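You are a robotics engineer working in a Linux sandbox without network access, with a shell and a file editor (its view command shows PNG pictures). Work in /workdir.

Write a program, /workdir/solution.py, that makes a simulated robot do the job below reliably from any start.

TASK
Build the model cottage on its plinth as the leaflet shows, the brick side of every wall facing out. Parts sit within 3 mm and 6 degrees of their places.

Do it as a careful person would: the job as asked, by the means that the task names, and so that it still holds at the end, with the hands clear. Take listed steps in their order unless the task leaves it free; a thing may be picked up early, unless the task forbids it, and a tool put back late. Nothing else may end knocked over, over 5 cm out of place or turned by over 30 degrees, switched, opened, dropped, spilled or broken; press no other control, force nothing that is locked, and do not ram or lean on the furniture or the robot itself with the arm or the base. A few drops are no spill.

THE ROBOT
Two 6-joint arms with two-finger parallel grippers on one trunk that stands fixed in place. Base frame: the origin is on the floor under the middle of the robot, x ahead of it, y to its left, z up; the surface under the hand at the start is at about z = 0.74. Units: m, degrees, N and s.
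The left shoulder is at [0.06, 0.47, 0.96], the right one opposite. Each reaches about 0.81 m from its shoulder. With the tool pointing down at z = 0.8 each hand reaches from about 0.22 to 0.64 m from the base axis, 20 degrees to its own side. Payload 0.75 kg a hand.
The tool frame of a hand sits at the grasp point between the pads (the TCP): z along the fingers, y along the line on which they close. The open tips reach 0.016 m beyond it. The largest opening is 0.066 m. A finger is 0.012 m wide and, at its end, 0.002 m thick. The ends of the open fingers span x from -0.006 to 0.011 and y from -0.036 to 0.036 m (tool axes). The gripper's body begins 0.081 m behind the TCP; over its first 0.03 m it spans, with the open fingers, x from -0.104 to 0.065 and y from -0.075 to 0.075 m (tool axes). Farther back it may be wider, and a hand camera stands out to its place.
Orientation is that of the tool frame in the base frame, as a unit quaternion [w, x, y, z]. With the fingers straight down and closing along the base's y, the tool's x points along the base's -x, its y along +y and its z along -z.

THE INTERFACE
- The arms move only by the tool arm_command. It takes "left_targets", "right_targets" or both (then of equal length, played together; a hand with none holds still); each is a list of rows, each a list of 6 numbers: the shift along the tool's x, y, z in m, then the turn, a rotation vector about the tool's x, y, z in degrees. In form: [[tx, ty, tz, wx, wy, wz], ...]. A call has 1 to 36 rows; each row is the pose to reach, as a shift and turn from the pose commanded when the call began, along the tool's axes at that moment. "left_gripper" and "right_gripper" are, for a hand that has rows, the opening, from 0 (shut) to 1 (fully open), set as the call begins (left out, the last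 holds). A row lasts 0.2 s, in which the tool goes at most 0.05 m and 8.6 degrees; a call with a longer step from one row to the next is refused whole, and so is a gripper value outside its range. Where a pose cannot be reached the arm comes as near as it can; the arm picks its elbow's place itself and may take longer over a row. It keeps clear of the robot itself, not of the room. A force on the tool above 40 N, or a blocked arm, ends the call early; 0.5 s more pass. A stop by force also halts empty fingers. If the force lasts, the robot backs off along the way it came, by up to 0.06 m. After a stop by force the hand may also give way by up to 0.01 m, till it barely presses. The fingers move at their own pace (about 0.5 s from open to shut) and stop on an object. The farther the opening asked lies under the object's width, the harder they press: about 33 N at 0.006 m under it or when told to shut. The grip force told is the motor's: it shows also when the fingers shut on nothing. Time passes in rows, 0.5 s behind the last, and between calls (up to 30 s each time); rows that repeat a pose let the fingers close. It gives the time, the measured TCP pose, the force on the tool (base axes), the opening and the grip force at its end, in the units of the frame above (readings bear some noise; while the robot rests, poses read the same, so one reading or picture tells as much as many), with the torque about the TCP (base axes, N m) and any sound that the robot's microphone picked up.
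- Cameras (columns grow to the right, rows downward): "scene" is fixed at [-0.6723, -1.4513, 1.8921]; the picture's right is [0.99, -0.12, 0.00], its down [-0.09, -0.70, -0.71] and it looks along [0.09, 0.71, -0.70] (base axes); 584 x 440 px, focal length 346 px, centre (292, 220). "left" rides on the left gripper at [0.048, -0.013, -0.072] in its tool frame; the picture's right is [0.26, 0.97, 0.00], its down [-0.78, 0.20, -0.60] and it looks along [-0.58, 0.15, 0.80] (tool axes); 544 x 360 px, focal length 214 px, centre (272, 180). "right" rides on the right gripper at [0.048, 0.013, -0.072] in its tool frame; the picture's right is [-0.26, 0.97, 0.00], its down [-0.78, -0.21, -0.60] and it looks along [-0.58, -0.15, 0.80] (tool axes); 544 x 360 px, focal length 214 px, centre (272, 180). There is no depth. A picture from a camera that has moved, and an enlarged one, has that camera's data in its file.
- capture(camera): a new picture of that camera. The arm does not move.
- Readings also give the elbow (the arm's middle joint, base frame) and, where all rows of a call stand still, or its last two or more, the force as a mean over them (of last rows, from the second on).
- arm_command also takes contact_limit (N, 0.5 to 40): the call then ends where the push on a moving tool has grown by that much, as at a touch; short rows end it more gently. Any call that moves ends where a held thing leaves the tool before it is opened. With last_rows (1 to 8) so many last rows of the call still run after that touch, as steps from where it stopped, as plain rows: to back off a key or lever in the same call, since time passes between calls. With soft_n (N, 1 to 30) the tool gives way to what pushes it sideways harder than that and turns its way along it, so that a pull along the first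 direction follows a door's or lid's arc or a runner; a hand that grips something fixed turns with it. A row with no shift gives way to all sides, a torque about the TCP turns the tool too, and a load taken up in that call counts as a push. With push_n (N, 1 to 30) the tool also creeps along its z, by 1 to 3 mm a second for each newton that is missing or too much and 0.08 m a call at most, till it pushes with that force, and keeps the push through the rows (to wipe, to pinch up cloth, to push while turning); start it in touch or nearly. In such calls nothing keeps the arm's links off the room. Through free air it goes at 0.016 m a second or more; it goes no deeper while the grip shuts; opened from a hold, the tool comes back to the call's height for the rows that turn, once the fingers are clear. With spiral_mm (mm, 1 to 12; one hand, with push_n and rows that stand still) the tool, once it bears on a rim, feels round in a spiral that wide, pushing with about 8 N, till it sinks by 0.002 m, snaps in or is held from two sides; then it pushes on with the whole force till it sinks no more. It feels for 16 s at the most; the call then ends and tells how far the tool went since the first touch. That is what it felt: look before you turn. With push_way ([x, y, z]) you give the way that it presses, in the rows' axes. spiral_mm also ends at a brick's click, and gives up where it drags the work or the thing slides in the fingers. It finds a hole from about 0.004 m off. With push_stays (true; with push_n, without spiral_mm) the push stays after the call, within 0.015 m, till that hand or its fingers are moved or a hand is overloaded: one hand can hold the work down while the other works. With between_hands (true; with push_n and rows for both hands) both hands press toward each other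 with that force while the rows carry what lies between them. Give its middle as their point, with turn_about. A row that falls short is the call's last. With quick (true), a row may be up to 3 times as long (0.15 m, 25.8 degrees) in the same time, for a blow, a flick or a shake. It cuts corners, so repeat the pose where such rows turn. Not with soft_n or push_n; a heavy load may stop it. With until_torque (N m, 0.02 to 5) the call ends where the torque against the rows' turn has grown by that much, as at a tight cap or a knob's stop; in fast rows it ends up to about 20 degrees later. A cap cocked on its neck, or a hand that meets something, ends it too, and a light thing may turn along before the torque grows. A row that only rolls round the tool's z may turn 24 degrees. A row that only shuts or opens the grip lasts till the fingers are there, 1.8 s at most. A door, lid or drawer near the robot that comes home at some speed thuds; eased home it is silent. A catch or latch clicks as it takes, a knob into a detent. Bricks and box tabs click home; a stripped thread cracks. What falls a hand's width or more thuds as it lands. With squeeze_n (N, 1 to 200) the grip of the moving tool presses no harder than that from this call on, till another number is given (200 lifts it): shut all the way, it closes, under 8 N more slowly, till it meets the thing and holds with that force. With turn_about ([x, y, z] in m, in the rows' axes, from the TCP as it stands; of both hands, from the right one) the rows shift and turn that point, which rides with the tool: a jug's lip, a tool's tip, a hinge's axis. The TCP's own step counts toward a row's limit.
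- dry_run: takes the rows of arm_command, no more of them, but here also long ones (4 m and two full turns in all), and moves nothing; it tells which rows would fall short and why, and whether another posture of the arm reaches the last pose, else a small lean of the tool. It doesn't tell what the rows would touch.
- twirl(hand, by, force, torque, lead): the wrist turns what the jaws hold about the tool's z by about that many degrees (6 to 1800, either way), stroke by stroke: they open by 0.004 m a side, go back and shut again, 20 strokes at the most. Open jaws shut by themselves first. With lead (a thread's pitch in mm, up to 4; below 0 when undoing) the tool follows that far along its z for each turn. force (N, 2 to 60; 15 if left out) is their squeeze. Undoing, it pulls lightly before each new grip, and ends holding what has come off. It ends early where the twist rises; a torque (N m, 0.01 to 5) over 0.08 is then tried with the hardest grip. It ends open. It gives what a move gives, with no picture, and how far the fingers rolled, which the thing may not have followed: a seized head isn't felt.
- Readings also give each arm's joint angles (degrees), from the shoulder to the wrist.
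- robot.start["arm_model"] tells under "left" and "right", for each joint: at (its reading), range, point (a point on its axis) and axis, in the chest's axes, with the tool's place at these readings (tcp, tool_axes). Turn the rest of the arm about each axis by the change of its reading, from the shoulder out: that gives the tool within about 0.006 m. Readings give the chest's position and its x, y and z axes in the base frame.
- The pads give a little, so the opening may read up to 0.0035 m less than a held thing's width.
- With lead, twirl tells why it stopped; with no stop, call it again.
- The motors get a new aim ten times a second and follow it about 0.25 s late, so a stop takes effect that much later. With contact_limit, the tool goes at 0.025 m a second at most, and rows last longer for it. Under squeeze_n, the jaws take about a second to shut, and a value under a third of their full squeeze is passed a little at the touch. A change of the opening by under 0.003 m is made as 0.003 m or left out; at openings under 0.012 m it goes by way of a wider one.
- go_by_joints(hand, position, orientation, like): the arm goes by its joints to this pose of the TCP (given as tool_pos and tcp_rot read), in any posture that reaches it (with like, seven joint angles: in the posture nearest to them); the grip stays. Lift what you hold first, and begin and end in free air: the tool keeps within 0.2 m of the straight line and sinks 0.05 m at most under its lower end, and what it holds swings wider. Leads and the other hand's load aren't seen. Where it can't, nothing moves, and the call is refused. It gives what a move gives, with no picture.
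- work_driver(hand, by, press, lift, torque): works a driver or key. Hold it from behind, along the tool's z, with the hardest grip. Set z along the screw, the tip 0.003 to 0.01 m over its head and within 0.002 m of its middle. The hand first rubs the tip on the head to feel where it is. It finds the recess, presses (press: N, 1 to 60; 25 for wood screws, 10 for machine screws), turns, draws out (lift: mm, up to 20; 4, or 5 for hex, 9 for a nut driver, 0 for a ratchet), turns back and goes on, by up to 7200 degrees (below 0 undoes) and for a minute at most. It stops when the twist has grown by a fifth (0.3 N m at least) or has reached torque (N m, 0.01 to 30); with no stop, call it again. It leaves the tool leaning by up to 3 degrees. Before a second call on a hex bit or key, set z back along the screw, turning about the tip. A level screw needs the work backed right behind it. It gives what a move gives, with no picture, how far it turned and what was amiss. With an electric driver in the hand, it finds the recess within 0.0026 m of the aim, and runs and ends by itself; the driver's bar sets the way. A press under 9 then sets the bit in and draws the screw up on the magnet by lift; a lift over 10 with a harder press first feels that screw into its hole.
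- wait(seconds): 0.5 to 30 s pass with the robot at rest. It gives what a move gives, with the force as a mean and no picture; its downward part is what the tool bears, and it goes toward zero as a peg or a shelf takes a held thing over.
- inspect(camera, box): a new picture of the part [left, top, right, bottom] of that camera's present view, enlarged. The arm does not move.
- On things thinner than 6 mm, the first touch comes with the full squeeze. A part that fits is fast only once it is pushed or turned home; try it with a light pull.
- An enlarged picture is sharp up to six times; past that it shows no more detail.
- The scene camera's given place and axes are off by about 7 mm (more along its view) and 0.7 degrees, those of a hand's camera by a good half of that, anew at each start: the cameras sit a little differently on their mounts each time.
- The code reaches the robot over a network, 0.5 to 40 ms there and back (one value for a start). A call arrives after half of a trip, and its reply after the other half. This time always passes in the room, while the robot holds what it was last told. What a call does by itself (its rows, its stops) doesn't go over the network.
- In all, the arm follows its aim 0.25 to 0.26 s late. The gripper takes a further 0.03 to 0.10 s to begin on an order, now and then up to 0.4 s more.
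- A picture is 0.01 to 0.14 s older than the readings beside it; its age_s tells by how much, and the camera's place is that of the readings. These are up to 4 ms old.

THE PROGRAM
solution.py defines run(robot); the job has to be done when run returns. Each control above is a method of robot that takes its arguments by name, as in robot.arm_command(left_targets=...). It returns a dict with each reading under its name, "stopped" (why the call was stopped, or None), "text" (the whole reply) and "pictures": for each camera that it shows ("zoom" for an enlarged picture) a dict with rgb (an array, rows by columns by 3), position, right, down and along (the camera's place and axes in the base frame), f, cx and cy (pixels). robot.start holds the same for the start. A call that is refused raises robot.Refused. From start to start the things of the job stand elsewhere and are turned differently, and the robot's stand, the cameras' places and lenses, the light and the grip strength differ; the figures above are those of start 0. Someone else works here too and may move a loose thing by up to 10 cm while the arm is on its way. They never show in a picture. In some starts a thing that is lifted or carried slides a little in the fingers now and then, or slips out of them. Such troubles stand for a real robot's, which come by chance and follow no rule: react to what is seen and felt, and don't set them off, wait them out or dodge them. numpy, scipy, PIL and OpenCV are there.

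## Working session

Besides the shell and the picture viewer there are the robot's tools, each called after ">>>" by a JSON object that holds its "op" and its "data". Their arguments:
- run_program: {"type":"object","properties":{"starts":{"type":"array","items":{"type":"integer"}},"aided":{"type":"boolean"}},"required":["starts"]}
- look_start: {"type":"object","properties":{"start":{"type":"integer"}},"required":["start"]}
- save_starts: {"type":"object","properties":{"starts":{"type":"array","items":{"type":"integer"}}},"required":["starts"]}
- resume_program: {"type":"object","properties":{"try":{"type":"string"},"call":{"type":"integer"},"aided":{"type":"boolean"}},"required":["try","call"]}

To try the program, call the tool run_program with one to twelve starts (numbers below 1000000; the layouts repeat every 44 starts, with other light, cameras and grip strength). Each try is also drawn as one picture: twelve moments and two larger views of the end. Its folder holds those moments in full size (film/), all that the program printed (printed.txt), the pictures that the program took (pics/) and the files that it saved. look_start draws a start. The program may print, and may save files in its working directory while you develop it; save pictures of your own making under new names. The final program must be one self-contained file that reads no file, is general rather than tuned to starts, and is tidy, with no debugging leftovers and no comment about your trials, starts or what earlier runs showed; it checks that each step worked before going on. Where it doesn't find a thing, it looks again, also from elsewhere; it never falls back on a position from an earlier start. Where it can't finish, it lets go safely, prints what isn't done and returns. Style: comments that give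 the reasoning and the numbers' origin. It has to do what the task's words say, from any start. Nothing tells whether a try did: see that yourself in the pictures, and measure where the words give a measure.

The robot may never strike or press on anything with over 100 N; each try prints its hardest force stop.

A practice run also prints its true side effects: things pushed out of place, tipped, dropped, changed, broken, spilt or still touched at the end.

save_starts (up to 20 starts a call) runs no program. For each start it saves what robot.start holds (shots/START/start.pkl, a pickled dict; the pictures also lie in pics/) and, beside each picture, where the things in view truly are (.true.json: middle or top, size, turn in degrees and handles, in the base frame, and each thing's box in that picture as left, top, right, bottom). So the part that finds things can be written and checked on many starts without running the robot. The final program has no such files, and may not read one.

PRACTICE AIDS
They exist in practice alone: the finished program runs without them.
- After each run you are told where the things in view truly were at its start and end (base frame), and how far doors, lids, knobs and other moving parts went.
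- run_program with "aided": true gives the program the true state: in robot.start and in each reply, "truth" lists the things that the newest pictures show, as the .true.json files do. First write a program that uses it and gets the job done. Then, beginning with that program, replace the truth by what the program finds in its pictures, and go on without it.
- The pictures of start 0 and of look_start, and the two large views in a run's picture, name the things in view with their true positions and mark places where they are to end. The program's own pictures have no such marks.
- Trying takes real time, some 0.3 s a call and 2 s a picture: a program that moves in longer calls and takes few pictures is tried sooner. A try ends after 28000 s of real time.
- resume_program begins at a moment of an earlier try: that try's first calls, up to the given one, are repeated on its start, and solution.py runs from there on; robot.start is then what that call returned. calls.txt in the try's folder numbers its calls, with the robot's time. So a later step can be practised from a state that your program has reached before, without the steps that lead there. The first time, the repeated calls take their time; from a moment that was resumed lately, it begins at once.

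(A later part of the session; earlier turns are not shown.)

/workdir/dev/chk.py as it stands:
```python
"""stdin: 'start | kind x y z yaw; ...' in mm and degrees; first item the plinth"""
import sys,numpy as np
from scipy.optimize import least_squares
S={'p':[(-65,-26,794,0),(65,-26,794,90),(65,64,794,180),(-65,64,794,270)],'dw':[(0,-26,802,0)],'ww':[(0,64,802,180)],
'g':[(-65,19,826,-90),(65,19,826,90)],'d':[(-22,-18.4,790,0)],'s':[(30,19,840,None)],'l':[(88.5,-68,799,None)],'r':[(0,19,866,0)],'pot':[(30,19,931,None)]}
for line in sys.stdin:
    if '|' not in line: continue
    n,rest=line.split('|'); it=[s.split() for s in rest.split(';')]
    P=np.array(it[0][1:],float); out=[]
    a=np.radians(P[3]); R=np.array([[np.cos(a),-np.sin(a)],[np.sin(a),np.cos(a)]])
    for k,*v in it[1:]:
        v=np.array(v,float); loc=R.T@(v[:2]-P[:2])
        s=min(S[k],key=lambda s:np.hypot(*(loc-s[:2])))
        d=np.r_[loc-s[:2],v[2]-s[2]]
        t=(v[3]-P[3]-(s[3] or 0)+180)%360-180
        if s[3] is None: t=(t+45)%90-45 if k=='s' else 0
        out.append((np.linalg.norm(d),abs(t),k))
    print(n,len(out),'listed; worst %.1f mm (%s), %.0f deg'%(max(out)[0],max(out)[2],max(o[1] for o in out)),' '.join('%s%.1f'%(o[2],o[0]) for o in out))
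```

>>> {"op": "run_program", "data": {"starts": [1015,1017,1019,1021,1037,1040,1044,1049]}}

```text
start 1015: the program ran to its end; ended at 1676 s after 600 calls; force stops 0; side effects: none; picture: runs/049_start1015/film.png
truly, at the start (base frame, m): cottage plinth middle [0.44, 0.015, 0.753], turned -90.0 degrees; corner pier middle [0.302, 0.2, 0.794], turned -90.0 degrees; corner pier middle [0.366, 0.143, 0.783], turned -14.0 degrees; corner pier middle [0.428, 0.138, 0.772], turned 4.0 degrees; corner pier middle [0.618, 0.281, 0.752], turned -172.0 degrees; doorway wall middle [0.295, 0.333, 0.786], turned -90.0 degrees; weathered wall middle [0.36, 0.333, 0.786], turned -90.0 degrees; gable wall middle [0.435, 0.333, 0.81], turned -90.0 degrees; gable wall middle [0.51, 0.333, 0.81], turned -90.0 degrees; model door middle [0.328, -0.177, 0.79], turned -88.0 degrees; chimney stack middle [0.335, -0.347, 0.839], turned -88.0 degrees; model lamp post middle [0.33, -0.242, 0.799], turned -88.0 degrees; slate roof middle [0.475, -0.236, 0.784], turned -88.0 degrees; wall parts board middle [0.41, 0.285, 0.755], turned -90.0 degrees; roof parts board middle [0.416, -0.258, 0.753], turned -88.0 degrees
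truly, at the end (base frame, m): cottage plinth middle [0.44, 0.015, 0.753], turned -90.0 degrees; corner pier middle [0.503, 0.08, 0.794], turned -180.0 degrees; corner pier middle [0.413, 0.08, 0.794], turned -90.0 degrees; corner pier middle [0.413, -0.05, 0.794], turned 0.0 degrees; corner pier middle [0.503, -0.05, 0.794], turned 89.0 degrees; doorway wall middle [0.414, 0.016, 0.802], turned -90.0 degrees; weathered wall middle [0.503, 0.014, 0.802], turned 90.0 degrees; gable wall middle [0.458, 0.08, 0.826], turned 0.0 degrees; gable wall middle [0.458, -0.05, 0.826], turned 0.0 degrees; model door middle [0.422, 0.037, 0.79], turned -90.0 degrees; chimney stack middle [0.458, -0.015, 0.84], turned -90.0 degrees; model lamp post middle [0.372, -0.073, 0.799], turned -90.0 degrees; slate roof middle [0.458, 0.015, 0.866], turned -90.0 degrees; chimney pot middle [0.458, -0.016, 0.931], turned -89.0 degrees; folded t-shirt middle [0.42, -0.563, 0.771], turned -89.0 degrees; folded t-shirt middle [0.428, -0.558, 0.75], turned -91.0 degrees
Trouble: the first gable has left the left hand.
The cottage is built.

start 1017: the program ran to its end; ended at 1424 s after 519 calls; force stops 0; side effects: none; picture: runs/049_start1017/film.png
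truly, at the start (base frame, m): cottage plinth middle [0.421, 0.064, 0.753], turned -90.0 degrees; corner pier middle [0.432, 0.189, 0.771], turned -156.0 degrees; corner pier middle [0.374, 0.25, 0.794], turned -90.0 degrees; corner pier middle [0.386, 0.196, 0.783], turned 92.0 degrees; corner pier middle [0.567, 0.207, 0.783], turned 179.0 degrees; doorway wall middle [0.295, 0.383, 0.786], turned -90.0 degrees; weathered wall middle [0.36, 0.383, 0.786], turned -90.0 degrees; gable wall middle [0.435, 0.383, 0.81], turned -90.0 degrees; gable wall middle [0.51, 0.383, 0.81], turned -90.0 degrees; model door middle [0.355, -0.123, 0.79], turned -92.0 degrees; chimney stack middle [0.348, -0.293, 0.839], turned -92.0 degrees; model lamp post middle [0.352, -0.188, 0.799], turned -92.0 degrees; slate roof middle [0.497, -0.194, 0.784], turned -92.0 degrees; chimney pot middle [0.42, -0.311, 0.76], turned -92.0 degrees; wall parts board middle [0.41, 0.335, 0.755], turned -90.0 degrees; roof parts board middle [0.436, -0.212, 0.753], turned -92.0 degrees
truly, at the end (base frame, m): cottage plinth middle [0.421, 0.064, 0.753], turned -90.0 degrees; corner pier middle [0.483, -0.001, 0.794], turned 90.0 degrees; corner pier middle [0.394, 0.0, 0.794], turned 0.0 degrees; corner pier middle [0.394, 0.13, 0.794], turned -90.0 degrees; doorway wall middle [0.393, 0.065, 0.802], turned -90.0 degrees; weathered wall middle [0.484, 0.065, 0.802], turned 90.0 degrees; gable wall middle [0.439, 0.13, 0.826], turned 180.0 degrees; gable wall middle [0.438, -0.001, 0.826], turned -1.0 degrees; chimney stack middle [0.439, 0.034, 0.84], turned -90.0 degrees; model lamp post middle [0.353, -0.023, 0.799], turned -91.0 degrees; slate roof middle [0.438, 0.064, 0.866], turned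 -90.0 degrees; chimney pot middle [0.439, 0.034, 0.931], turned -90.0 degrees; folded t-shirt middle [0.42, -0.513, 0.771], turned -89.0 degrees; folded t-shirt middle [0.428, -0.508, 0.75], turned -91.0 degrees; wall parts board middle [0.41, 0.335, 0.755], turned -90.0 degrees
The cottage is built.

start 1019: the program ran to its end; ended at 1570 s after 573 calls; force stops 0; side effects: none; picture: runs/049_start1019/film.png
truly, at the start (base frame, m): cottage plinth middle [0.406, 0.007, 0.753], turned -84.0 degrees; corner pier middle [0.289, 0.114, 0.752], turned 9.0 degrees; corner pier middle [0.378, 0.204, 0.794], turned -91.0 degrees; corner pier middle [0.44, 0.163, 0.791], turned -76.0 degrees; corner pier middle [0.61, 0.289, 0.752], turned -83.0 degrees; doorway wall middle [0.301, 0.338, 0.786], turned -91.0 degrees; weathered wall middle [0.366, 0.337, 0.786], turned -91.0 degrees; gable wall middle [0.441, 0.336, 0.81], turned -91.0 degrees; gable wall middle [0.516, 0.335, 0.81], turned -91.0 degrees; model door middle [0.312, -0.17, 0.79], turned -92.0 degrees; chimney stack middle [0.305, -0.339, 0.839], turned -92.0 degrees; model lamp post middle [0.309, -0.235, 0.799], turned -92.0 degrees; slate roof middle [0.454, -0.24, 0.784], turned -92.0 degrees; chimney pot middle [0.377, -0.357, 0.76], turned -92.0 degrees; wall parts board middle [0.415, 0.288, 0.755], turned -91.0 degrees; roof parts board middle [0.393, -0.258, 0.753], turned -92.0 degrees
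truly, at the end (base frame, m): cottage plinth middle [0.406, 0.007, 0.753], turned -84.0 degrees; corner pier middle [0.387, -0.061, 0.794], turned 6.0 degrees; corner pier middle [0.461, 0.079, 0.794], turned -174.0 degrees; corner pier middle [0.372, 0.069, 0.794], turned -84.0 degrees; corner pier middle [0.476, -0.051, 0.794], turned 97.0 degrees; doorway wall middle [0.379, 0.003, 0.802], turned -83.0 degrees; weathered wall middle [0.468, 0.015, 0.802], turned 96.0 degrees; gable wall middle [0.417, 0.073, 0.826], turned -173.0 degrees; gable wall middle [0.431, -0.056, 0.826], turned 6.0 degrees; chimney stack middle [0.427, -0.021, 0.84], turned -84.0 degrees; model lamp post middle [0.348, -0.088, 0.799], turned -84.0 degrees; slate roof middle [0.424, 0.01, 0.866], turned -84.0 degrees; chimney pot middle [0.428, -0.021, 0.931], turned 122.0 degrees; folded t-shirt middle [0.42, -0.563, 0.771], turned -89.0 degrees; folded t-shirt middle [0.428, -0.558, 0.75], turned -91.0 degrees; wall parts board middle [0.415, 0.288, 0.755], turned -91.0 degrees
Trouble: the pot is not where it was.
The cottage is built.

start 1021: the program ran to its end; ended at 1336 s after 492 calls; force stops 0; side effects: none; picture: runs/049_start1021/film.png
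truly, at the start (base frame, m): cottage plinth middle [0.417, 0.102, 0.753], turned -91.0 degrees; corner pier middle [0.277, 0.19, 0.752], turned 111.0 degrees; corner pier middle [0.374, 0.3, 0.794], turned -90.0 degrees; corner pier middle [0.462, 0.222, 0.77], turned 89.0 degrees; corner pier middle [0.576, 0.32, 0.783], turned -108.0 degrees; doorway wall middle [0.295, 0.433, 0.786], turned -90.0 degrees; weathered wall middle [0.36, 0.433, 0.786], turned -90.0 degrees; gable wall middle [0.435, 0.433, 0.81], turned -90.0 degrees; gable wall middle [0.51, 0.433, 0.81], turned -90.0 degrees; model door middle [0.324, -0.069, 0.79], turned -93.0 degrees; chimney stack middle [0.315, -0.239, 0.839], turned -93.0 degrees; model lamp post middle [0.321, -0.134, 0.799], turned -93.0 degrees; slate roof middle [0.465, -0.142, 0.784], turned -93.0 degrees; chimney pot middle [0.387, -0.258, 0.76], turned -93.0 degrees; roof parts board middle [0.404, -0.159, 0.753], turned -93.0 degrees; wall parts board middle [0.41, 0.385, 0.755], turned -90.0 degrees
truly, at the end (base frame, m): cottage plinth middle [0.417, 0.102, 0.753], turned -91.0 degrees; corner pier middle [0.478, 0.036, 0.794], turned 89.0 degrees; corner pier middle [0.388, 0.038, 0.794], turned -1.0 degrees; corner pier middle [0.481, 0.166, 0.794], turned 178.0 degrees; corner pier middle [0.391, 0.168, 0.794], turned -91.0 degrees; doorway wall middle [0.389, 0.103, 0.802], turned -91.0 degrees; weathered wall middle [0.479, 0.1, 0.802], turned 89.0 degrees; gable wall middle [0.436, 0.168, 0.826], turned 179.0 degrees; gable wall middle [0.433, 0.037, 0.826], turned -2.0 degrees; chimney stack middle [0.434, 0.072, 0.84], turned -91.0 degrees; model lamp post middle [0.346, 0.016, 0.799], turned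 -91.0 degrees; slate roof middle [0.434, 0.103, 0.866], turned -91.0 degrees; chimney pot middle [0.434, 0.072, 0.931], turned 26.0 degrees; folded t-shirt middle [0.42, -0.463, 0.771], turned -89.0 degrees; folded t-shirt middle [0.428, -0.458, 0.75], turned -91.0 degrees; wall parts board middle [0.409, 0.385, 0.755], turned -90.0 degrees
The cottage is built.

start 1037: the program ran to its end; ended at 1524 s after 579 calls; force stops 0; side effects: none; picture: runs/049_start1037/film.png
truly, at the start (base frame, m): cottage plinth middle [0.426, 0.049, 0.753], turned -92.0 degrees; corner pier middle [0.302, 0.25, 0.794], turned -90.0 degrees; corner pier middle [0.374, 0.25, 0.794], turned -90.0 degrees; corner pier middle [0.454, 0.185, 0.769], turned 9.0 degrees; corner pier middle [0.562, 0.164, 0.783], turned -15.0 degrees; doorway wall middle [0.295, 0.383, 0.786], turned -90.0 degrees; weathered wall middle [0.36, 0.383, 0.786], turned -90.0 degrees; gable wall middle [0.435, 0.383, 0.81], turned -90.0 degrees; gable wall middle [0.51, 0.383, 0.81], turned -90.0 degrees; model door middle [0.354, -0.122, 0.79], turned -93.0 degrees; chimney stack middle [0.346, -0.292, 0.839], turned -93.0 degrees; model lamp post middle [0.351, -0.187, 0.799], turned -93.0 degrees; slate roof middle [0.496, -0.194, 0.784], turned -93.0 degrees; chimney pot middle [0.418, -0.31, 0.76], turned -93.0 degrees; roof parts board middle [0.435, -0.211, 0.753], turned -93.0 degrees; wall parts board middle [0.41, 0.335, 0.755], turned -90.0 degrees
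truly, at the end (base frame, m): cottage plinth middle [0.426, 0.049, 0.753], turned -92.0 degrees; corner pier middle [0.491, 0.112, 0.794], turned 177.0 degrees; corner pier middle [0.401, 0.115, 0.794], turned -92.0 degrees; corner pier middle [0.486, -0.018, 0.794], turned 88.0 degrees; corner pier middle [0.396, -0.014, 0.794], turned -2.0 degrees; doorway wall middle [0.399, 0.05, 0.802], turned -92.0 degrees; weathered wall middle [0.488, 0.046, 0.802], turned 88.0 degrees; gable wall middle [0.447, 0.114, 0.826], turned 178.0 degrees; gable wall middle [0.441, -0.016, 0.826], turned -3.0 degrees; model door middle [0.408, 0.071, 0.79], turned -93.0 degrees; chimney stack middle [0.443, 0.019, 0.84], turned -92.0 degrees; model lamp post middle [0.354, -0.036, 0.799], turned -92.0 degrees; slate roof middle [0.444, 0.048, 0.866], turned -92.0 degrees; chimney pot middle [0.442, 0.019, 0.931], turned -91.0 degrees; folded t-shirt middle [0.42, -0.513, 0.771], turned -89.0 degrees; folded t-shirt middle [0.428, -0.508, 0.75], turned -91.0 degrees
Trouble: the roof is not where it was.
The cottage is built.

start 1040: the program ran to its end; ended at 1224 s after 474 calls; force stops 0; side effects: none; picture: runs/049_start1040/film.png
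truly, at the start (base frame, m): cottage plinth middle [0.396, 0.008, 0.753], turned -93.0 degrees; corner pier middle [0.302, 0.2, 0.794], turned -90.0 degrees; corner pier middle [0.374, 0.2, 0.794], turned -90.0 degrees; corner pier middle [0.447, 0.133, 0.771], turned -30.0 degrees; corner pier middle [0.518, 0.2, 0.794], turned -90.0 degrees; doorway wall middle [0.295, 0.333, 0.786], turned -90.0 degrees; weathered wall middle [0.36, 0.333, 0.786], turned -90.0 degrees; gable wall middle [0.435, 0.333, 0.81], turned -90.0 degrees; gable wall middle [0.51, 0.333, 0.81], turned -90.0 degrees; model door middle [0.315, -0.166, 0.79], turned -90.0 degrees; chimney stack middle [0.315, -0.336, 0.839], turned -90.0 degrees; model lamp post middle [0.315, -0.231, 0.799], turned -90.0 degrees; slate roof middle [0.46, -0.231, 0.784], turned -90.0 degrees; chimney pot middle [0.388, -0.351, 0.76], turned -90.0 degrees; roof parts board middle [0.4, -0.251, 0.753], turned -90.0 degrees; wall parts board middle [0.41, 0.285, 0.755], turned -90.0 degrees
truly, at the end (base frame, m): cottage plinth middle [0.396, 0.008, 0.753], turned -93.0 degrees; corner pier middle [0.463, 0.069, 0.794], turned 176.0 degrees; corner pier middle [0.365, -0.055, 0.794], turned -4.0 degrees; corner pier middle [0.455, -0.06, 0.794], turned 87.0 degrees; corner pier middle [0.374, 0.075, 0.794], turned -93.0 degrees; doorway wall middle [0.37, 0.011, 0.802], turned -94.0 degrees; weathered wall middle [0.46, 0.004, 0.802], turned 86.0 degrees; gable wall middle [0.41, -0.057, 0.826], turned -3.0 degrees; model door middle [0.379, 0.032, 0.79], turned -93.0 degrees; chimney stack middle [0.413, -0.023, 0.84], turned -92.0 degrees; model lamp post middle [0.324, -0.076, 0.799], turned -94.0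 degrees; slate roof middle [0.414, 0.007, 0.866], turned -94.0 degrees; chimney pot middle [0.413, -0.022, 0.931], turned -94.0 degrees; folded t-shirt middle [0.42, -0.563, 0.771], turned -89.0 degrees; folded t-shirt middle [0.428, -0.558, 0.75], turned -91.0 degrees; wall parts board middle [0.41, 0.285, 0.755], turned -90.0 degrees
The cottage is built.

start 1044: the program ran to its end; ended at 2043 s after 699 calls; force stops 0; side effects: none; picture: runs/049_start1044/film.png
truly, at the start (base frame, m): cottage plinth middle [0.429, 0.06, 0.753], turned -92.0 degrees; corner pier middle [0.302, 0.252, 0.794], turned -92.0 degrees; corner pier middle [0.374, 0.248, 0.794], turned -92.0 degrees; corner pier middle [0.446, 0.245, 0.794], turned -92.0 degrees; corner pier middle [0.625, 0.294, 0.752], turned -78.0 degrees; doorway wall middle [0.3, 0.385, 0.786], turned -92.0 degrees; weathered wall middle [0.365, 0.382, 0.786], turned -92.0 degrees; gable wall middle [0.44, 0.379, 0.81], turned -92.0 degrees; gable wall middle [0.515, 0.376, 0.81], turned -92.0 degrees; model door middle [0.314, -0.118, 0.79], turned -95.0 degrees; chimney stack middle [0.3, -0.288, 0.839], turned -95.0 degrees; model lamp post middle [0.309, -0.183, 0.799], turned -95.0 degrees; slate roof middle [0.453, -0.195, 0.784], turned -95.0 degrees; chimney pot middle [0.372, -0.309, 0.76], turned -95.0 degrees; roof parts board middle [0.392, -0.21, 0.753], turned -95.0 degrees; wall parts board middle [0.413, 0.332, 0.755], turned -92.0 degrees
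truly, at the end (base frame, m): cottage plinth middle [0.429, 0.06, 0.753], turned -92.0 degrees; corner pier middle [0.495, 0.123, 0.794], turned 178.0 degrees; corner pier middle [0.4, -0.004, 0.794], turned -2.0 degrees; corner pier middle [0.405, 0.126, 0.794], turned -92.0 degrees; corner pier middle [0.49, -0.007, 0.794], turned 87.0 degrees; doorway wall middle [0.402, 0.062, 0.802], turned -92.0 degrees; weathered wall middle [0.492, 0.058, 0.802], turned 88.0 degrees; gable wall middle [0.449, 0.125, 0.826], turned 178.0 degrees; gable wall middle [0.445, -0.005, 0.826], turned -2.0 degrees; model door middle [0.412, 0.083, 0.79], turned -92.0 degrees; chimney stack middle [0.446, 0.03, 0.84], turned -2.0 degrees; model lamp post middle [0.359, -0.025, 0.799], turned -92.0 degrees; slate roof middle [0.447, 0.06, 0.866], turned -92.0 degrees; chimney pot middle [0.447, 0.03, 0.931], turned -92.0 degrees; folded t-shirt middle [0.42, -0.513, 0.771], turned -89.0 degrees; folded t-shirt middle [0.429, -0.508, 0.75], turned -91.0 degrees
Trouble: the stack is not seen in the hand.
Trouble: the pier 4 is not where it was.
The cottage is built.

start 1049: the program ran to its end; ended at 1548 s after 583 calls; force stops 0; side effects: none; picture: runs/049_start1049/film.png
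truly, at the start (base frame, m): cottage plinth middle [0.531, -0.093, 0.753], turned -90.0 degrees; corner pier middle [0.411, -0.009, 0.752], turned -155.0 degrees; corner pier middle [0.474, 0.1, 0.794], turned -90.0 degrees; corner pier middle [0.546, 0.1, 0.794], turned -90.0 degrees; corner pier middle [0.673, 0.175, 0.783], turned -23.0 degrees; doorway wall middle [0.395, 0.233, 0.786], turned -90.0 degrees; weathered wall middle [0.46, 0.233, 0.786], turned -90.0 degrees; gable wall middle [0.535, 0.233, 0.81], turned -90.0 degrees; gable wall middle [0.61, 0.233, 0.81], turned -90.0 degrees; model door middle [0.408, -0.278, 0.79], turned -90.0 degrees; chimney stack middle [0.409, -0.448, 0.839], turned -90.0 degrees; model lamp post middle [0.408, -0.343, 0.799], turned -90.0 degrees; slate roof middle [0.553, -0.342, 0.784], turned -90.0 degrees; wall parts board middle [0.51, 0.185, 0.755], turned -90.0 degrees; roof parts board middle [0.493, -0.362, 0.753], turned -90.0 degrees
truly, at the end (base frame, m): cottage plinth middle [0.531, -0.093, 0.753], turned -90.0 degrees; corner pier middle [0.594, -0.158, 0.794], turned 90.0 degrees; corner pier middle [0.595, -0.028, 0.794], turned 180.0 degrees; corner pier middle [0.505, -0.027, 0.794], turned -90.0 degrees; corner pier middle [0.504, -0.158, 0.794], turned -1.0 degrees; doorway wall middle [0.504, -0.092, 0.802], turned -90.0 degrees; weathered wall middle [0.594, -0.094, 0.802], turned 90.0 degrees; gable wall middle [0.55, -0.028, 0.826], turned 180.0 degrees; gable wall middle [0.549, -0.158, 0.826], turned 0.0 degrees; chimney stack middle [0.549, -0.123, 0.84], turned -91.0 degrees; model lamp post middle [0.463, -0.181, 0.799], turned -90.0 degrees; slate roof middle [0.55, -0.093, 0.866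], turned -91.0 degrees; chimney pot middle [0.549, -0.123, 0.931], turned -90.0 degrees; roof parts board middle [0.493, -0.362, 0.753], turned -90.0 degrees
The cottage is built.
```

```bash
cd /workdir; python dev/chk.py <<'E'
1015|P 440 15 753 -90;p 503 80 794 -180;p 413 80 794 -90;p 413 -50 794 0;p 503 -50 794 89;dw 414 16 802 -90;ww 503 14 802 90;g 458 80 826 0;g 458 -50 826 0;d 422 37 790 -90;s 458 -15 840 -90;l 372 -73 799 -90;r 458 15 866 -90;pot 458 -16 931 -89
1017|P 421 64 753 -90;p 483 -1 794 90;p 394 0 794 0;p 394 130 794 -90;dw 393 65 802 -90;ww 484 65 802 90;g 439 130 826 180;g 438 -1 826 -1;s 439 34 840 -90;l 353 -23 799 -91;r 438 64 866 -90;pot 439 34 931 -90
1019|P 406 7 753 -84;p 387 -61 794 6;p 461 79 794 -174;p 372 69 794 -84;p 476 -51 794 97;dw 379 3 802 -83;ww 468 15 802 96;g 417 73 826 -173;g 431 -56 826 6;s 427 -21 840 -84;l 348 -88 799 -84;r 424 10 866 -84;pot 428 -21 931 122
1021|P 417 102 753 -91;p 478 36 794 89;p 388 38 794 -1;p 481 166 794 178;p 391 168 794 -91;dw 389 103 802 -91;ww 479 100 802 89;g 436 168 826 179;g 433 37 826 -2;s 434 72 840 -91;l 346 16 799 -91;r 434 103 866 -91;pot 434 72 931 26
1037|P 426 49 753 -92;p 491 112 794 177;p 401 115 794 -92;p 486 -18 794 88;p 396 -14 794 -2;dw 399 50 802 -92;ww 488 46 802 88;g 447 114 826 178;g 441 -16 826 -3;d 408 71 790 -93;s 443 19 840 -92;l 354 -36 799 -92;r 444 48 866 -92;pot 442 19 931 -91
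1040|P 396 8 753 -93;p 463 69 794 176;p 365 -55 794 -4;p 455 -60 794 87;p 374 75 794 -93;dw 370 11 802 -94;ww 460 4 802 86;g 410 -57 826 -3;d 379 32 790 -93;s 413 -23 840 -92;l 324 -76 799 -94;r 414 7 866 -94;pot 413 -22 931 -94
1044|P 429 60 753 -92;p 495 123 794 178;p 400 -4 794 -2;p 405 126 794 -92;p 490 -7 794 87;dw 402 62 802 -92;ww 492 58 802 88;g 449 125 826 178;g 445 -5 826 -2;d 412 83 790 -92;s 446 30 840 -2;l 359 -25 799 -92;r 447 60 866 -92;pot 447 30 931 -92
1049|P 531 -93 753 -90;p 594 -158 794 90;p 595 -28 794 180;p 505 -27 794 -90;p 504 -158 794 -1;dw 504 -92 802 -90;ww 594 -94 802 90;g 550 -28 826 180;g 549 -158 826 0;s 549 -123 840 -91;l 463 -181 799 -90;r 550 -93 866 -91;pot 549 -123 931 -90
E
grep -n -i "left the\|thud\|click" runs/049_start1015/calls.txt | head; sed -n 1,3p runs/049_start1015/calls.txt | cut -c1-200
cat > dev/mz.py <<'E'
import sys,glob,cv2,numpy as np
d,a,b,cols=sys.argv[1],int(sys.argv[2]),int(sys.argv[3]),int(sys.argv[4]); step=int(sys.argv[5]) if len(sys.argv)>5 else 1
fs=[f for f in sorted(glob.glob(f'runs/{d}/pics/*_zoom.png')) if a<=int(f.split('/')[-1][:3])<=b][::step]
W=1800//cols;H=W*2//3; ims=[]
for f in fs:
    im=cv2.imread(f); im=np.uint8(255*(cv2.resize(im,(W,H),interpolation=cv2.INTER_AREA)/255)**.8); cv2.putText(im,f.split('/')[-1][:3],(4,16),0,.55,(0,255,255),2); ims.append(im)
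ims+=[np.zeros((H,W,3),np.uint8)]*(-len(ims)%cols)
cv2.imwrite('/tmp/mz.jpg',np.vstack([np.hstack(ims[i:i+cols]) for i in range(0,len(ims),cols)])); print(len(fs))
E
python dev/mz.py 049_start1015 350 500 7; cat src/j_look.py
```

```text
1015 13 listed; worst 1.4 mm (ww), 180 deg p1.0 p1.0 p1.0 p1.0 dw1.0 ww1.4 g1.0 g1.0 d0.4 s1.0 l0.5 r1.0 pot1.4
1017 11 listed; worst 2.2 mm (dw), 1 deg p2.0 p1.4 p1.4 dw2.2 ww1.4 g1.4 g2.0 s1.0 l1.5 r2.0 pot1.0
1019 12 listed; worst 2.1 mm (ww), 1 deg p0.6 p2.0 p1.4 p0.4 dw1.7 ww2.1 g1.3 g0.8 s1.0 l0.4 r1.4 pot0.2
1021 12 listed; worst 2.4 mm (r), 1 deg p1.9 p1.9 p1.1 p1.3 dw2.1 ww2.2 g1.8 g1.9 s1.5 l2.0 r2.4 pot1.5
1037 13 listed; worst 2.1 mm (ww), 1 deg p1.3 p1.3 p1.7 p2.0 dw1.0 ww2.1 g0.7 g1.8 d0.7 s1.1 l1.4 r1.0 pot2.0
1040 12 listed; worst 1.8 mm (g), 1 deg p0.6 p1.7 p1.5 p0.9 dw1.6 ww0.7 g1.8 d1.1 s0.4 l1.0 r1.0 pot1.0
1044 13 listed; worst 1.5 mm (l), 1 deg p0.4 p0.7 p0.3 p0.7 dw1.5 ww1.0 g1.4 g1.0 d0.7 s1.1 l1.5 r1.2 pot0.6
1049 12 listed; worst 1.4 mm (ww), 1 deg p1.0 p0.0 p1.0 p1.0 dw1.4 ww1.4 g0.0 g1.0 s1.0 l0.5 r0.0 pot1.0
1 3.6 s arm_command
2 6.8 s arm_command
3 14.0 s arm_command
44
from i_plan import *  # DEV
from g_plinth import *  # DEV
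from devlog import *  # DEV

# ----------------------------------------------------------------------------
# Measuring known things with the hands' cameras
# ----------------------------------------------------------------------------
BASES = ("plinth", "wall board", "roof board")
BASE_SLACK = spread((0.05, 0.05, 0.4), (1.5, 1.5, 0.2))     # they slide a little when pressed on
LOOSE_SLACK = spread(2, 2)                                  # of a thing about to be measured
GRIP_SLACK = spread((1.2, 2.5, 1.5), (2.5, 0.8, 2.5))       # tool axes: the pads fix only what they close on
LEAD = 0.06             # in support, that a part needs over its lookalikes; by chance they come out up to 0.03 ahead


def rest_slack(room, name):
    """How far a thing that has been measured and left alone may be from where it is taken to be.
    Built parts stand flat in their holes, but nothing holds the roof along its ridge, and it may tilt the stack."""
    if name in BASES:
        return BASE_SLACK
    if name == "roof":
        return spread(1, (2.5, 0.7, 0.7))
    pushed = name == "stack" and "roof" in room.built
    return spread((0.4, 0.4, 1.5), (0.6, 0.6, 0.3)) if name in room.built and not pushed else spread(1, 0.7)


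def put(room, name, T, base=None):
    room.shapes[name], room.places[name] = SHAPES[kind_of(name)], T
    room.lost.pop(name, None)
    room.bases.pop(name, None)
    if base:
        room.bases[name] = base


def take_away(room, name):
    for known in (room.places, room.bases, room.built, room.doubtful):
        known.pop(name, None)


def lose(room, name):
    room.lost[name] = room.places[name]
    take_away(room, name)


def middle_of(room, name):
    return apply(room.pose_of(name), room.shapes[name].middle)


def neighbours(room, point, without=(), reach=0.1, count=3):
    """The parts at rest that are nearest to a point and the boards under them, as landmarks."""
    away = {name: np.linalg.norm(middle_of(room, name) - point) for name in room.places
            if name in NAMES and name not in without}
    near = [name for name in sorted(away, key=away.get)[:count] if away[name] < reach]
    return near + sorted({room.bases[name] for name in [*near, *without] if name in room.bases})


def measure(room, views, name, slack, landmarks=(), guess=None):
    """Fits a thing, the hands and some landmarks round it to pictures. A held thing's slack is about the pads."""
    bodies = real(room.bodies(SIDES if any(view.frame in SIDES for view in views) else ()))
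    poses, priors, holder = {n: T for n, _, T in bodies}, {}, room.holder(name)
    poses[name] = poses[name] if guess is None else guess
    for other in [*landmarks, name]:
        base = room.bases.get(other)
        priors[other] = Prior(inv(poses.get(base, np.eye(4))) @ poses[other], slack if other == name else rest_slack(room, other), base)
    if holder:
        priors[holder] = Prior(forward(holder, room.arms[holder].q), HAND_SLACK)
        priors[name] = Prior(pose(PAD), slack, holder, inv(poses[name]) @ poses[holder] @ pose(PAD))
    for view in views:
        priors[view.frame] = Prior(view.tool, view.slack)
        poses.setdefault(view.frame, view.tool)
    return Fit(views, poses, priors, {n: shape for n, shape, _ in bodies}, [name, *landmarks]).hunt()


def move_base(room, base, T):
    """Takes a base to lie flat at a pose, and what rests on it to have gone with it."""
    before = room.places[base]
    room.places[base] = upright(T[0, 3], T[1, 3], before[2, 3], yaw_of(T))
    for name in [name for name in room.bases if room.bases[name] == base]:
        room.places[name] = room.places[base] @ inv(before) @ room.places[name]


def adopt(room, fit, name):
    """Takes over what a fit found for a thing, the hands and the bases. Built parts count as
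    being in their places, lest errors add up."""
    for base in set(BASES) & set(fit.priors):
        move_base(room, base, fit.poses[base])
    for side in set(SIDES) & set(fit.priors):
        room.arms[side].bias = fit.poses[side] @ inv(forward(side, room.arms[side].q))
    if room.holder(name):
        room.held[room.holder(name)] = name, inv(fit.poses[room.holder(name)]) @ fit.poses[name]
    elif name not in BASES and name not in room.built:
        room.places[name] = fit.poses[name]


def surround(room, name, by=0.015):
    """The corners of a box round a thing."""
    shape = room.shapes[name]
    return apply(room.pose_of(name), shape.bounds.corners + by * np.sign(shape.bounds.corners - shape.middle))


def recognise(room, views, name, slack, landmarks, guesses=(None,)):
    """The fit of a thing that is about where it is expected, or at one of some guesses; or None.
    Its `rivals` are the poses of the unlike fits that it does not clearly beat."""
    def rating(fit):
        support, count = fit.support(name)
        return support * count / (count + 10)

    for factor in (1, 3):
        fits = [measure(room, views, name, slack * factor, landmarks, guess) for guess in guesses]
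        # What was believed of the way round came from other views, and counts a little.
        fit = max(fits, key=lambda f: rating(f) - LEAD / 2 * (apart(f.poses[name], room.pose_of(name))[1] > 45 * DEG))
        fit.rivals = [f.poses[name] for f in fits if rating(f) > rating(fit) - LEAD
                      and np.greater(apart(f.poses[name], fit.poses[name]), (4 * MM, 45 * DEG)).any()]
        support, count = fit.support(name)
        note_fit(room, fit, name)  # DEV
        if support > SEEN and count >= 12:
            return fit
    return None


def look(room, sides, name, slack, landmarks=()):
    """Measures a thing with the cameras as they stand; tells whether it was where it is expected."""
    fit = recognise(room, [room.arms[side].picture(surround(room, name)) for side in sides], name, slack, landmarks)
    if fit:
        adopt(room, fit, name)
    return fit is not None


def skin(room, name, near=None, count=40):
    """Some points just off a thing's faces, all over it or on its third nearest to a point, and their normals."""
    T, patches = room.pose_of(name), room.shapes[name].patches
    if near is not None:
        patches = patches[np.argsort(np.linalg.norm(apply(T, patches[:, :3]) - near, axis=1))[:len(patches) // 3]]
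    patches = patches[RANDOM.permutation(len(patches))[:count]]
    return apply(T, patches[:, :3] + 2 * MM * patches[:, 3:6]), patches[:, 3:6] @ T[:3, :3].T


def watch(room, side, groups, others, taken):
    """Brings a camera to where it sees the most of each group (points, normals, weight), and
    from another side than the cameras `taken`."""
    points, normals = (np.concatenate([group[k] for group in groups]) for k in (0, 1))
    middle = groups[0][0].mean(0)
    Q, cameras, free = room.viewpoints(side, points, (0.19, 0.33), others, (8, 60), margin=0.025)
    sight = cameras[:, None, :3, 3] - points
    shown = free * np.sqrt(np.maximum((unit(sight) * normals).sum(2), 0)) / np.linalg.norm(sight, axis=2)
    score = -0.3 * strain(Q) - 0.05 * np.linalg.norm((Q - room.arms[side].q) * EFFORT, axis=1)
    for part, (_, _, weight) in zip(np.split(shown, np.cumsum([len(g[0]) for g in groups]), 1), groups):
        score += weight * np.log(part.mean(1) + 0.02)
    for eye in taken:
        score += 0.7 * np.log(np.linalg.norm(cross(unit(cameras[:, :3, 3] - middle), unit(eye - middle)), axis=1) + 0.05)
    if not any(room.visit(side, q) for q in Q[np.argsort(-score)[:8]]):
        raise Trouble(f"no place for the {side} hand to watch from")


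def top_of(room, name, T):
    return apply(T, EZ * room.shapes[name].corners[:, 2].max())


def observe(room, side, name, slack, guides, point, way=(), move=True, guesses=(None,), limit=0.6 * MM):
    """Measures a part against what it is to meet: the tops of its guides, or else the plinth at a point. The
    hand that handles it looks, and the other one from the side. That one keeps out of the `way` (bodies), and
    goes on to further places while the views disagree or leave a doubt over `limit`. Returns the fit or None."""
    own, watcher = room.arms[side], room.arms[OTHER[side]]
    anchors = {guide: top_of(room, guide, room.places[guide]) for guide in guides} or {"plinth": point}
    near = neighbours(room, point, [name, *guides], 0.12, 3 - len(guides) // 2)
    eyes = [(own.tool @ own.mount)[:3, 3]]
    focus = anchors
    if name == "roof":      # it hides what is near, and its place along the ridge shows only from the side
        near, focus, eyes = room.built, {"plinth": None}, eyes + [apply(room.pose_of(name), EX)] * 2
    landmarks = list(dict.fromkeys(["plinth", *guides] + [n for n in near if n in room.built and n != name]))
    groups = [(*skin(room, name), 1.0)] + [(*skin(room, n, p, 40 // len(focus)), 0.7 / len(focus)) for n, p in focus.items()]
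    scope = np.concatenate([surround(room, name)] + [points for points, _, _ in groups[1:]])
    groups += [(*skin(room, n, count=25), 0.6 / len(landmarks)) for n in landmarks]
    views, best = [], None
    for _ in range(3):
        if move or views:
            views[1:] = [view.kept() for view in views[1:]]
            watch(room, watcher.side, groups, room.bodies([side]) + list(way), [(view.tool @ view.mount)[:3, 3] for view in views] or eyes)
        views = (views or [own.picture(scope)]) + [watcher.picture(scope)]
        fit = recognise(room, views, name, slack, landmarks, guesses)
        if fit:
            best, doubt = fit, max(fit.doubt(name, *anchor) for anchor in anchors.items())
            note("   doubt", round(doubt / MM, 2), "rivals", len(fit.rivals))  # DEV
            if doubt < limit and fit.weakest(name) > (SEEN + SURE) / 2 and not fit.rivals:
                break
            guesses = [fit.poses[name], *fit.rivals] if len(guesses) > 1 else guesses
    if best:
        adopt(room, best, name)
    return best
```

View /tmp/mz.jpg

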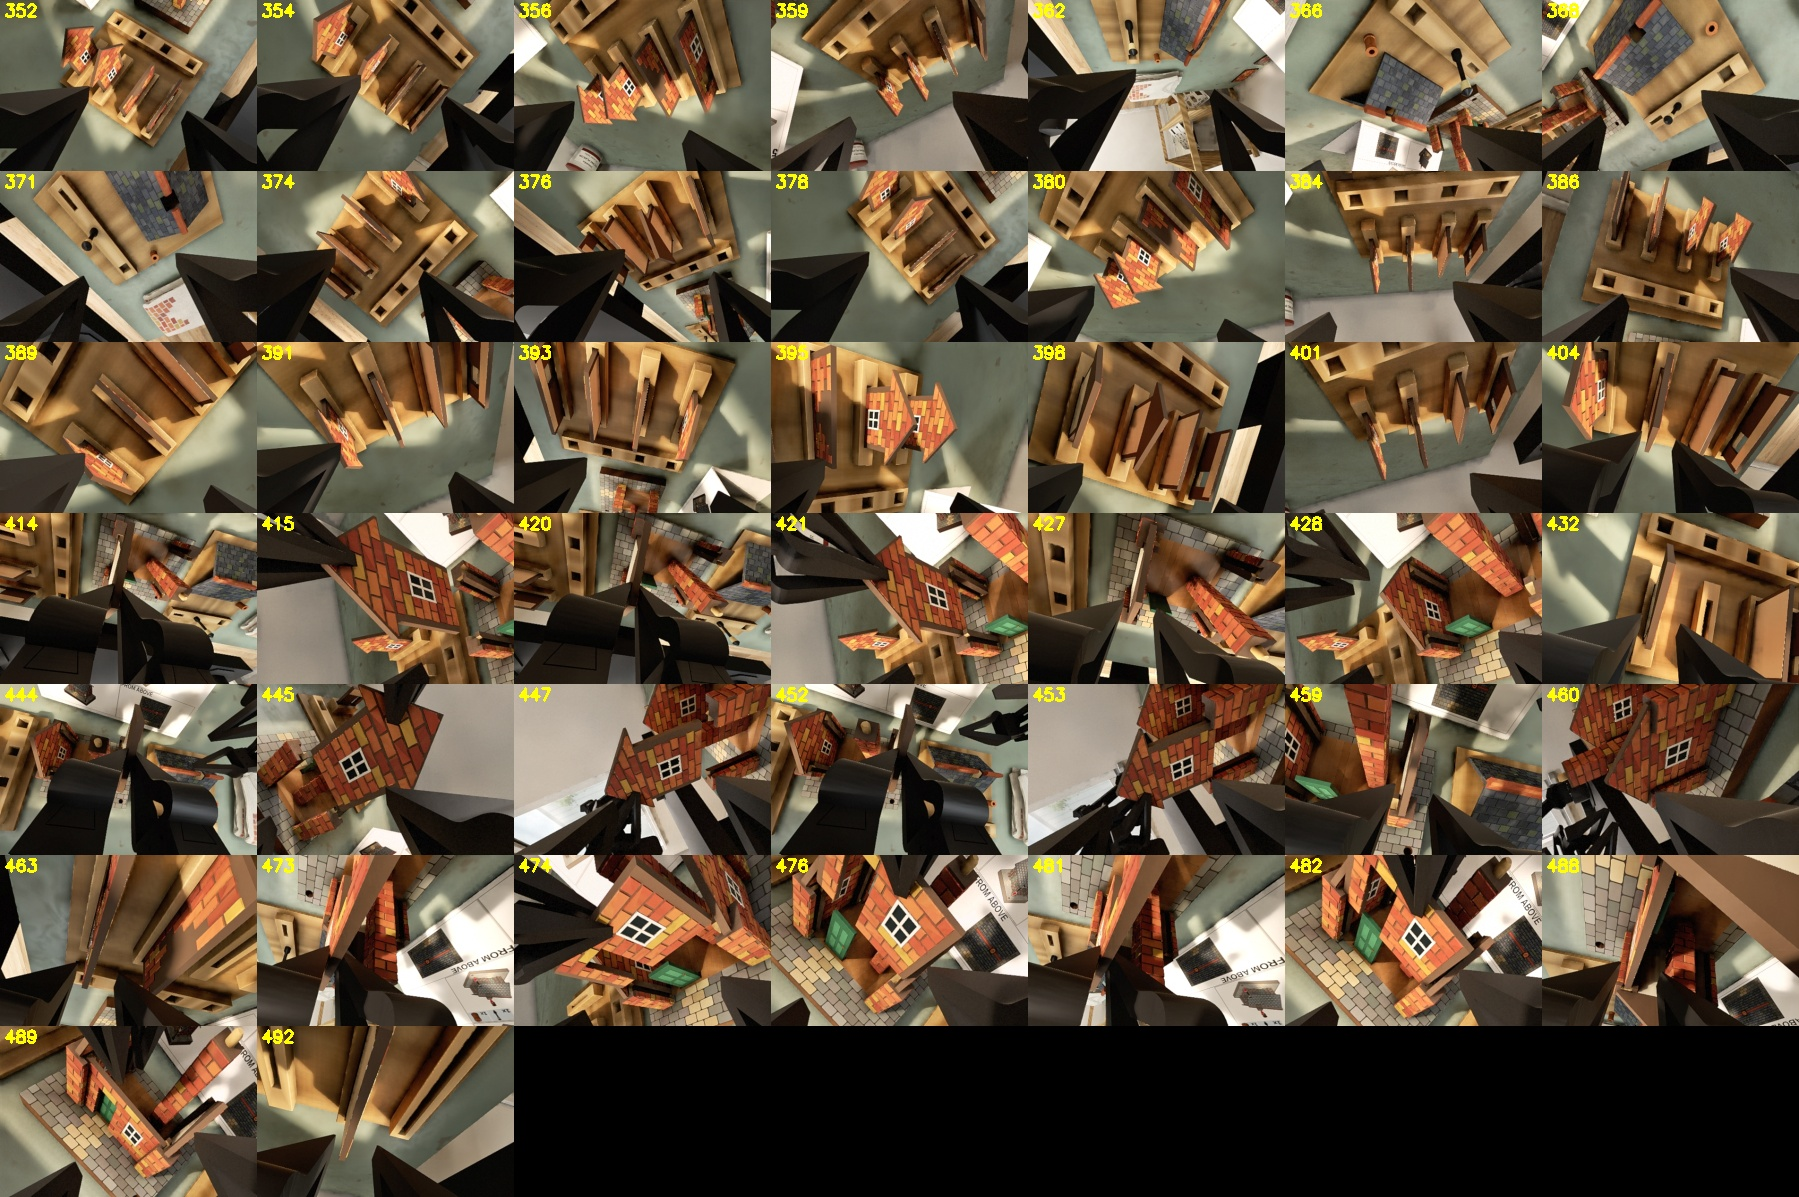

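```bash
cd /workdir; cat dev/w4.py | head -60; ls -t dev/*.py | head -8; cat dev/w5.py | head -50; grep -n -B2 -A32 "^def wall" src/c_kit.py | head -120; grep -n "unsure" src/*.py
```

```text
"""rebuilds the calibration and the views of a clean run from its pictures"""
import sys,glob,json,time
sys.path.insert(0,'/workdir/dev')
from w1 import *
def files(run): return sorted(glob.glob(f'/workdir/runs/{run}/pics/*.png'),key=lambda f:int(f.split('/')[-1].split('_')[0]))
def load(f):
    p=json.load(open(f[:-4]+'.json')); p['rgb']=np.array(Image.open(f).convert('RGB')); return p
if __name__=='__main__':
    F=files('047_start1013'); G=files('047_start1018'); print(F[:4])
    mont([F[i] for i in (148,150,151,152,153,154,155,156)]+[G[i] for i in (216,217,218,219,220,221,222,223)],4,'/tmp/a.jpg',scale=.8)
dev/mz.py
dev/sol_clean_048.py
dev/w8.py
dev/w7.py
dev/w6.py
dev/w5.py
dev/w4.py
dev/sol_clean_047.py
from w4 import *
from world import true_pose
def make(run,start,P,boards,idx):
    F=files(run); robot=Mock(start%44); robot.start=dict(robot.start); room=Room(robot)
    for f,side in ((F[1],'left'),(F[2],'right')):
        p=load(f); arm=room.arms[side]; arm.f=p['f']
    # the told mount is the same at each start but for its error, which the calibration takes up
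    plinth=upright(*P[:2],PLINTH_TOP,P[2]*DEG); sightings=[]; top=None
    for k,f in enumerate(F[3:19]):
        p=load(f); best=None
        for side in (['left'] if k<7 else SIDES if k<10 else ['right']):
            arm=room.arms[side]; q=inverse(side,camera_of(p)@inv(arm.told_mount))
            if not np.isfinite(q).all() or not allowed(q,12*DEG): continue
            v=View(p,side,forward(side,q+arm.offsets),arm.mount,hand_shape(side,66))
            fits=[sight_plinth(v,plinth,spread(3,15))]
            if fits[0].support('plinth')[0]<.62: fits+=[sight_plinth(v,g,spread(5,25)) for g in plinth_guesses(v)]
            fit=max(fits,key=lambda f:f.support('plinth')[0]); s=fit.support('plinth')[0]
            if s>.58 and (best is None or side==('left' if k<8 else 'right')): best=(side,q,inv(v.tool@v.mount)@fit.poses['plinth'],fit.cov)
        if best: sightings.append(best); plinth,mis=calibrate(room.arms,sightings,plinth)
    print([s[0][0] for s in sightings],mis.round(1),plinth[:3,3],flush=True)
    put(room,'plinth',plinth); shift=plinth[:2,3]-P[:2]
    for b,(x,y,a) in boards.items(): put(room,b,upright(x+shift[0],y+shift[1],TABLE,a*DEG))
    room.shapes['outskirts']=OUTSKIRTS; room.places['outskirts']=pose(np.mean([room.places[b][:3,3] for b in RACKS],0))
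    put(room,'leaflet',room.places['outskirts']@upright(.198,0,0,-90*DEG))
    for names,sites in STEPS[:-1]:
        for n,s in zip(names,sites): put(room,n,plinth@s,'plinth'); room.built[n]=s
    out={}
    for i in idx:
        v=rebuild(room,[F[i]])
        if v: out[i]=(load(F[i]),v[0].tool,v[0].mount)
    d={k:v for k,v in room.__dict__.items() if k not in('robot','arms','shapes')}
    pickle.dump(((d,{s:{k:v for k,v in a.__dict__.items() if k!='robot'} for s,a in room.arms.items()},list(room.shapes))),open(f'/workdir/dev/pot{start}.pkl','wb'))
    pickle.dump(out,open(f'/workdir/dev/potviews{start}.pkl','wb'))
if sys.argv[1]=='a': make('047_start1013',1013,np.array([.411,-.049,-94]),{'wall board':(.41,.235,-90),'roof board':(.422,-.315,-91)},range(157,166))
else: make('047_start1018',1018,np.array([.542,-.107,-90.5]),{'wall board':(.51,.185,-90),'roof board':(.51,-.355,-90)},list(range(222,232)))
124-
125-
126:def wall_shape(doorway):
127-    s = Shape(5)
128-    x = 58.5
129-    if doorway:
130-        for u, z in (((-x, -36.2), (0, 72)), ((-7.8, x), (0, 72)), ((-37, -7), (54, 72))):
131-            s.solid(box_corners(u, (-3, 3), z))
132-        add_slab(s, [(-x, 0), (-36.2, 0), (-36.2, 54), (-7.8, 54), (-7.8, 0), (x, 0), (x, 72), (-x, 72)], 52.5, 54)
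133-        s.patch(panel((-x, x), 3, (0, 54)), EY, "mortar", lambda p: not -36 < p[0] < -8)
134-        gaps = [((-36, -8), (-1, 54)), add_window(s, 23.5)]
135-    else:
136-        s.solid(box_corners((-x, x), (-3, 3), (0, 72)))
137-        add_slab(s, [(-x, 0), (x, 0), (x, 72), (-x, 72)], 52.5, 0)
138-        gaps = [(u, (row * COURSE, (row + 1) * COURSE)) for row, u in
139-                enumerate([(0, 21), (-10.5, 10.5), (-21, 21), (-31.5, 31.5), (-21, 42)], 3)]
140-        s.patch(panel((-x, x), -3, (0, 72)), -EY, "mortar", lambda p: within(p[0], p[2], gaps))
141-        for u, z in gaps:
142-            s.outline(panel(u, -3.3, z), -EY, -BRICKIER, skip=(0, 2))
143-    add_bricks(s, 52.5, (0, 8), gaps + [((-x, x), (72, 80))])
144-    return s.finish()
145-
146-
147-def gable_shape():
148-    s = Shape(5)
149-    x, eaves, apex = 38.5, 54.5, 121
150-    head = [(eaves, 72), (eaves, 74), (0, apex), (-eaves, 74), (-eaves, 72)]
151-    s.solid(box_corners((-x, x), (-3, 3), (0, 72)))
152-    s.solid([(u, y, z) for u, z in head for y in (-3, 3)])
153-    add_slab(s, [(-x, 0), (x, 0), (x, 72)] + head + [(-x, 72)], 32.5, 0)
154-
155-    def half(z):
156-        return min(eaves, (apex - z) * eaves / 47)
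157-
158-    s.patch(panel((-eaves, eaves), 3, (72, apex)), EY, "mortar", lambda p: abs(p[0]) < half(p[2]))
src/d_fit.py:62:    much, as their places are unsure; not so the one that the points lie on."""
src/h_room.py:46:        self.unsure = set()                             # parts that were found lying anyhow, perhaps taken for a lookalike
src/j_search.py:53:        # The borders of known things are unsure by a block, and deep shade may be anywhere.
src/j_search.py:88:    return T @ (pose(R=QUARTERS) if "pier" in name else twins if name in room.unsure else twins[:1])
src/j_search.py:263:                room.unsure.add(name)
```

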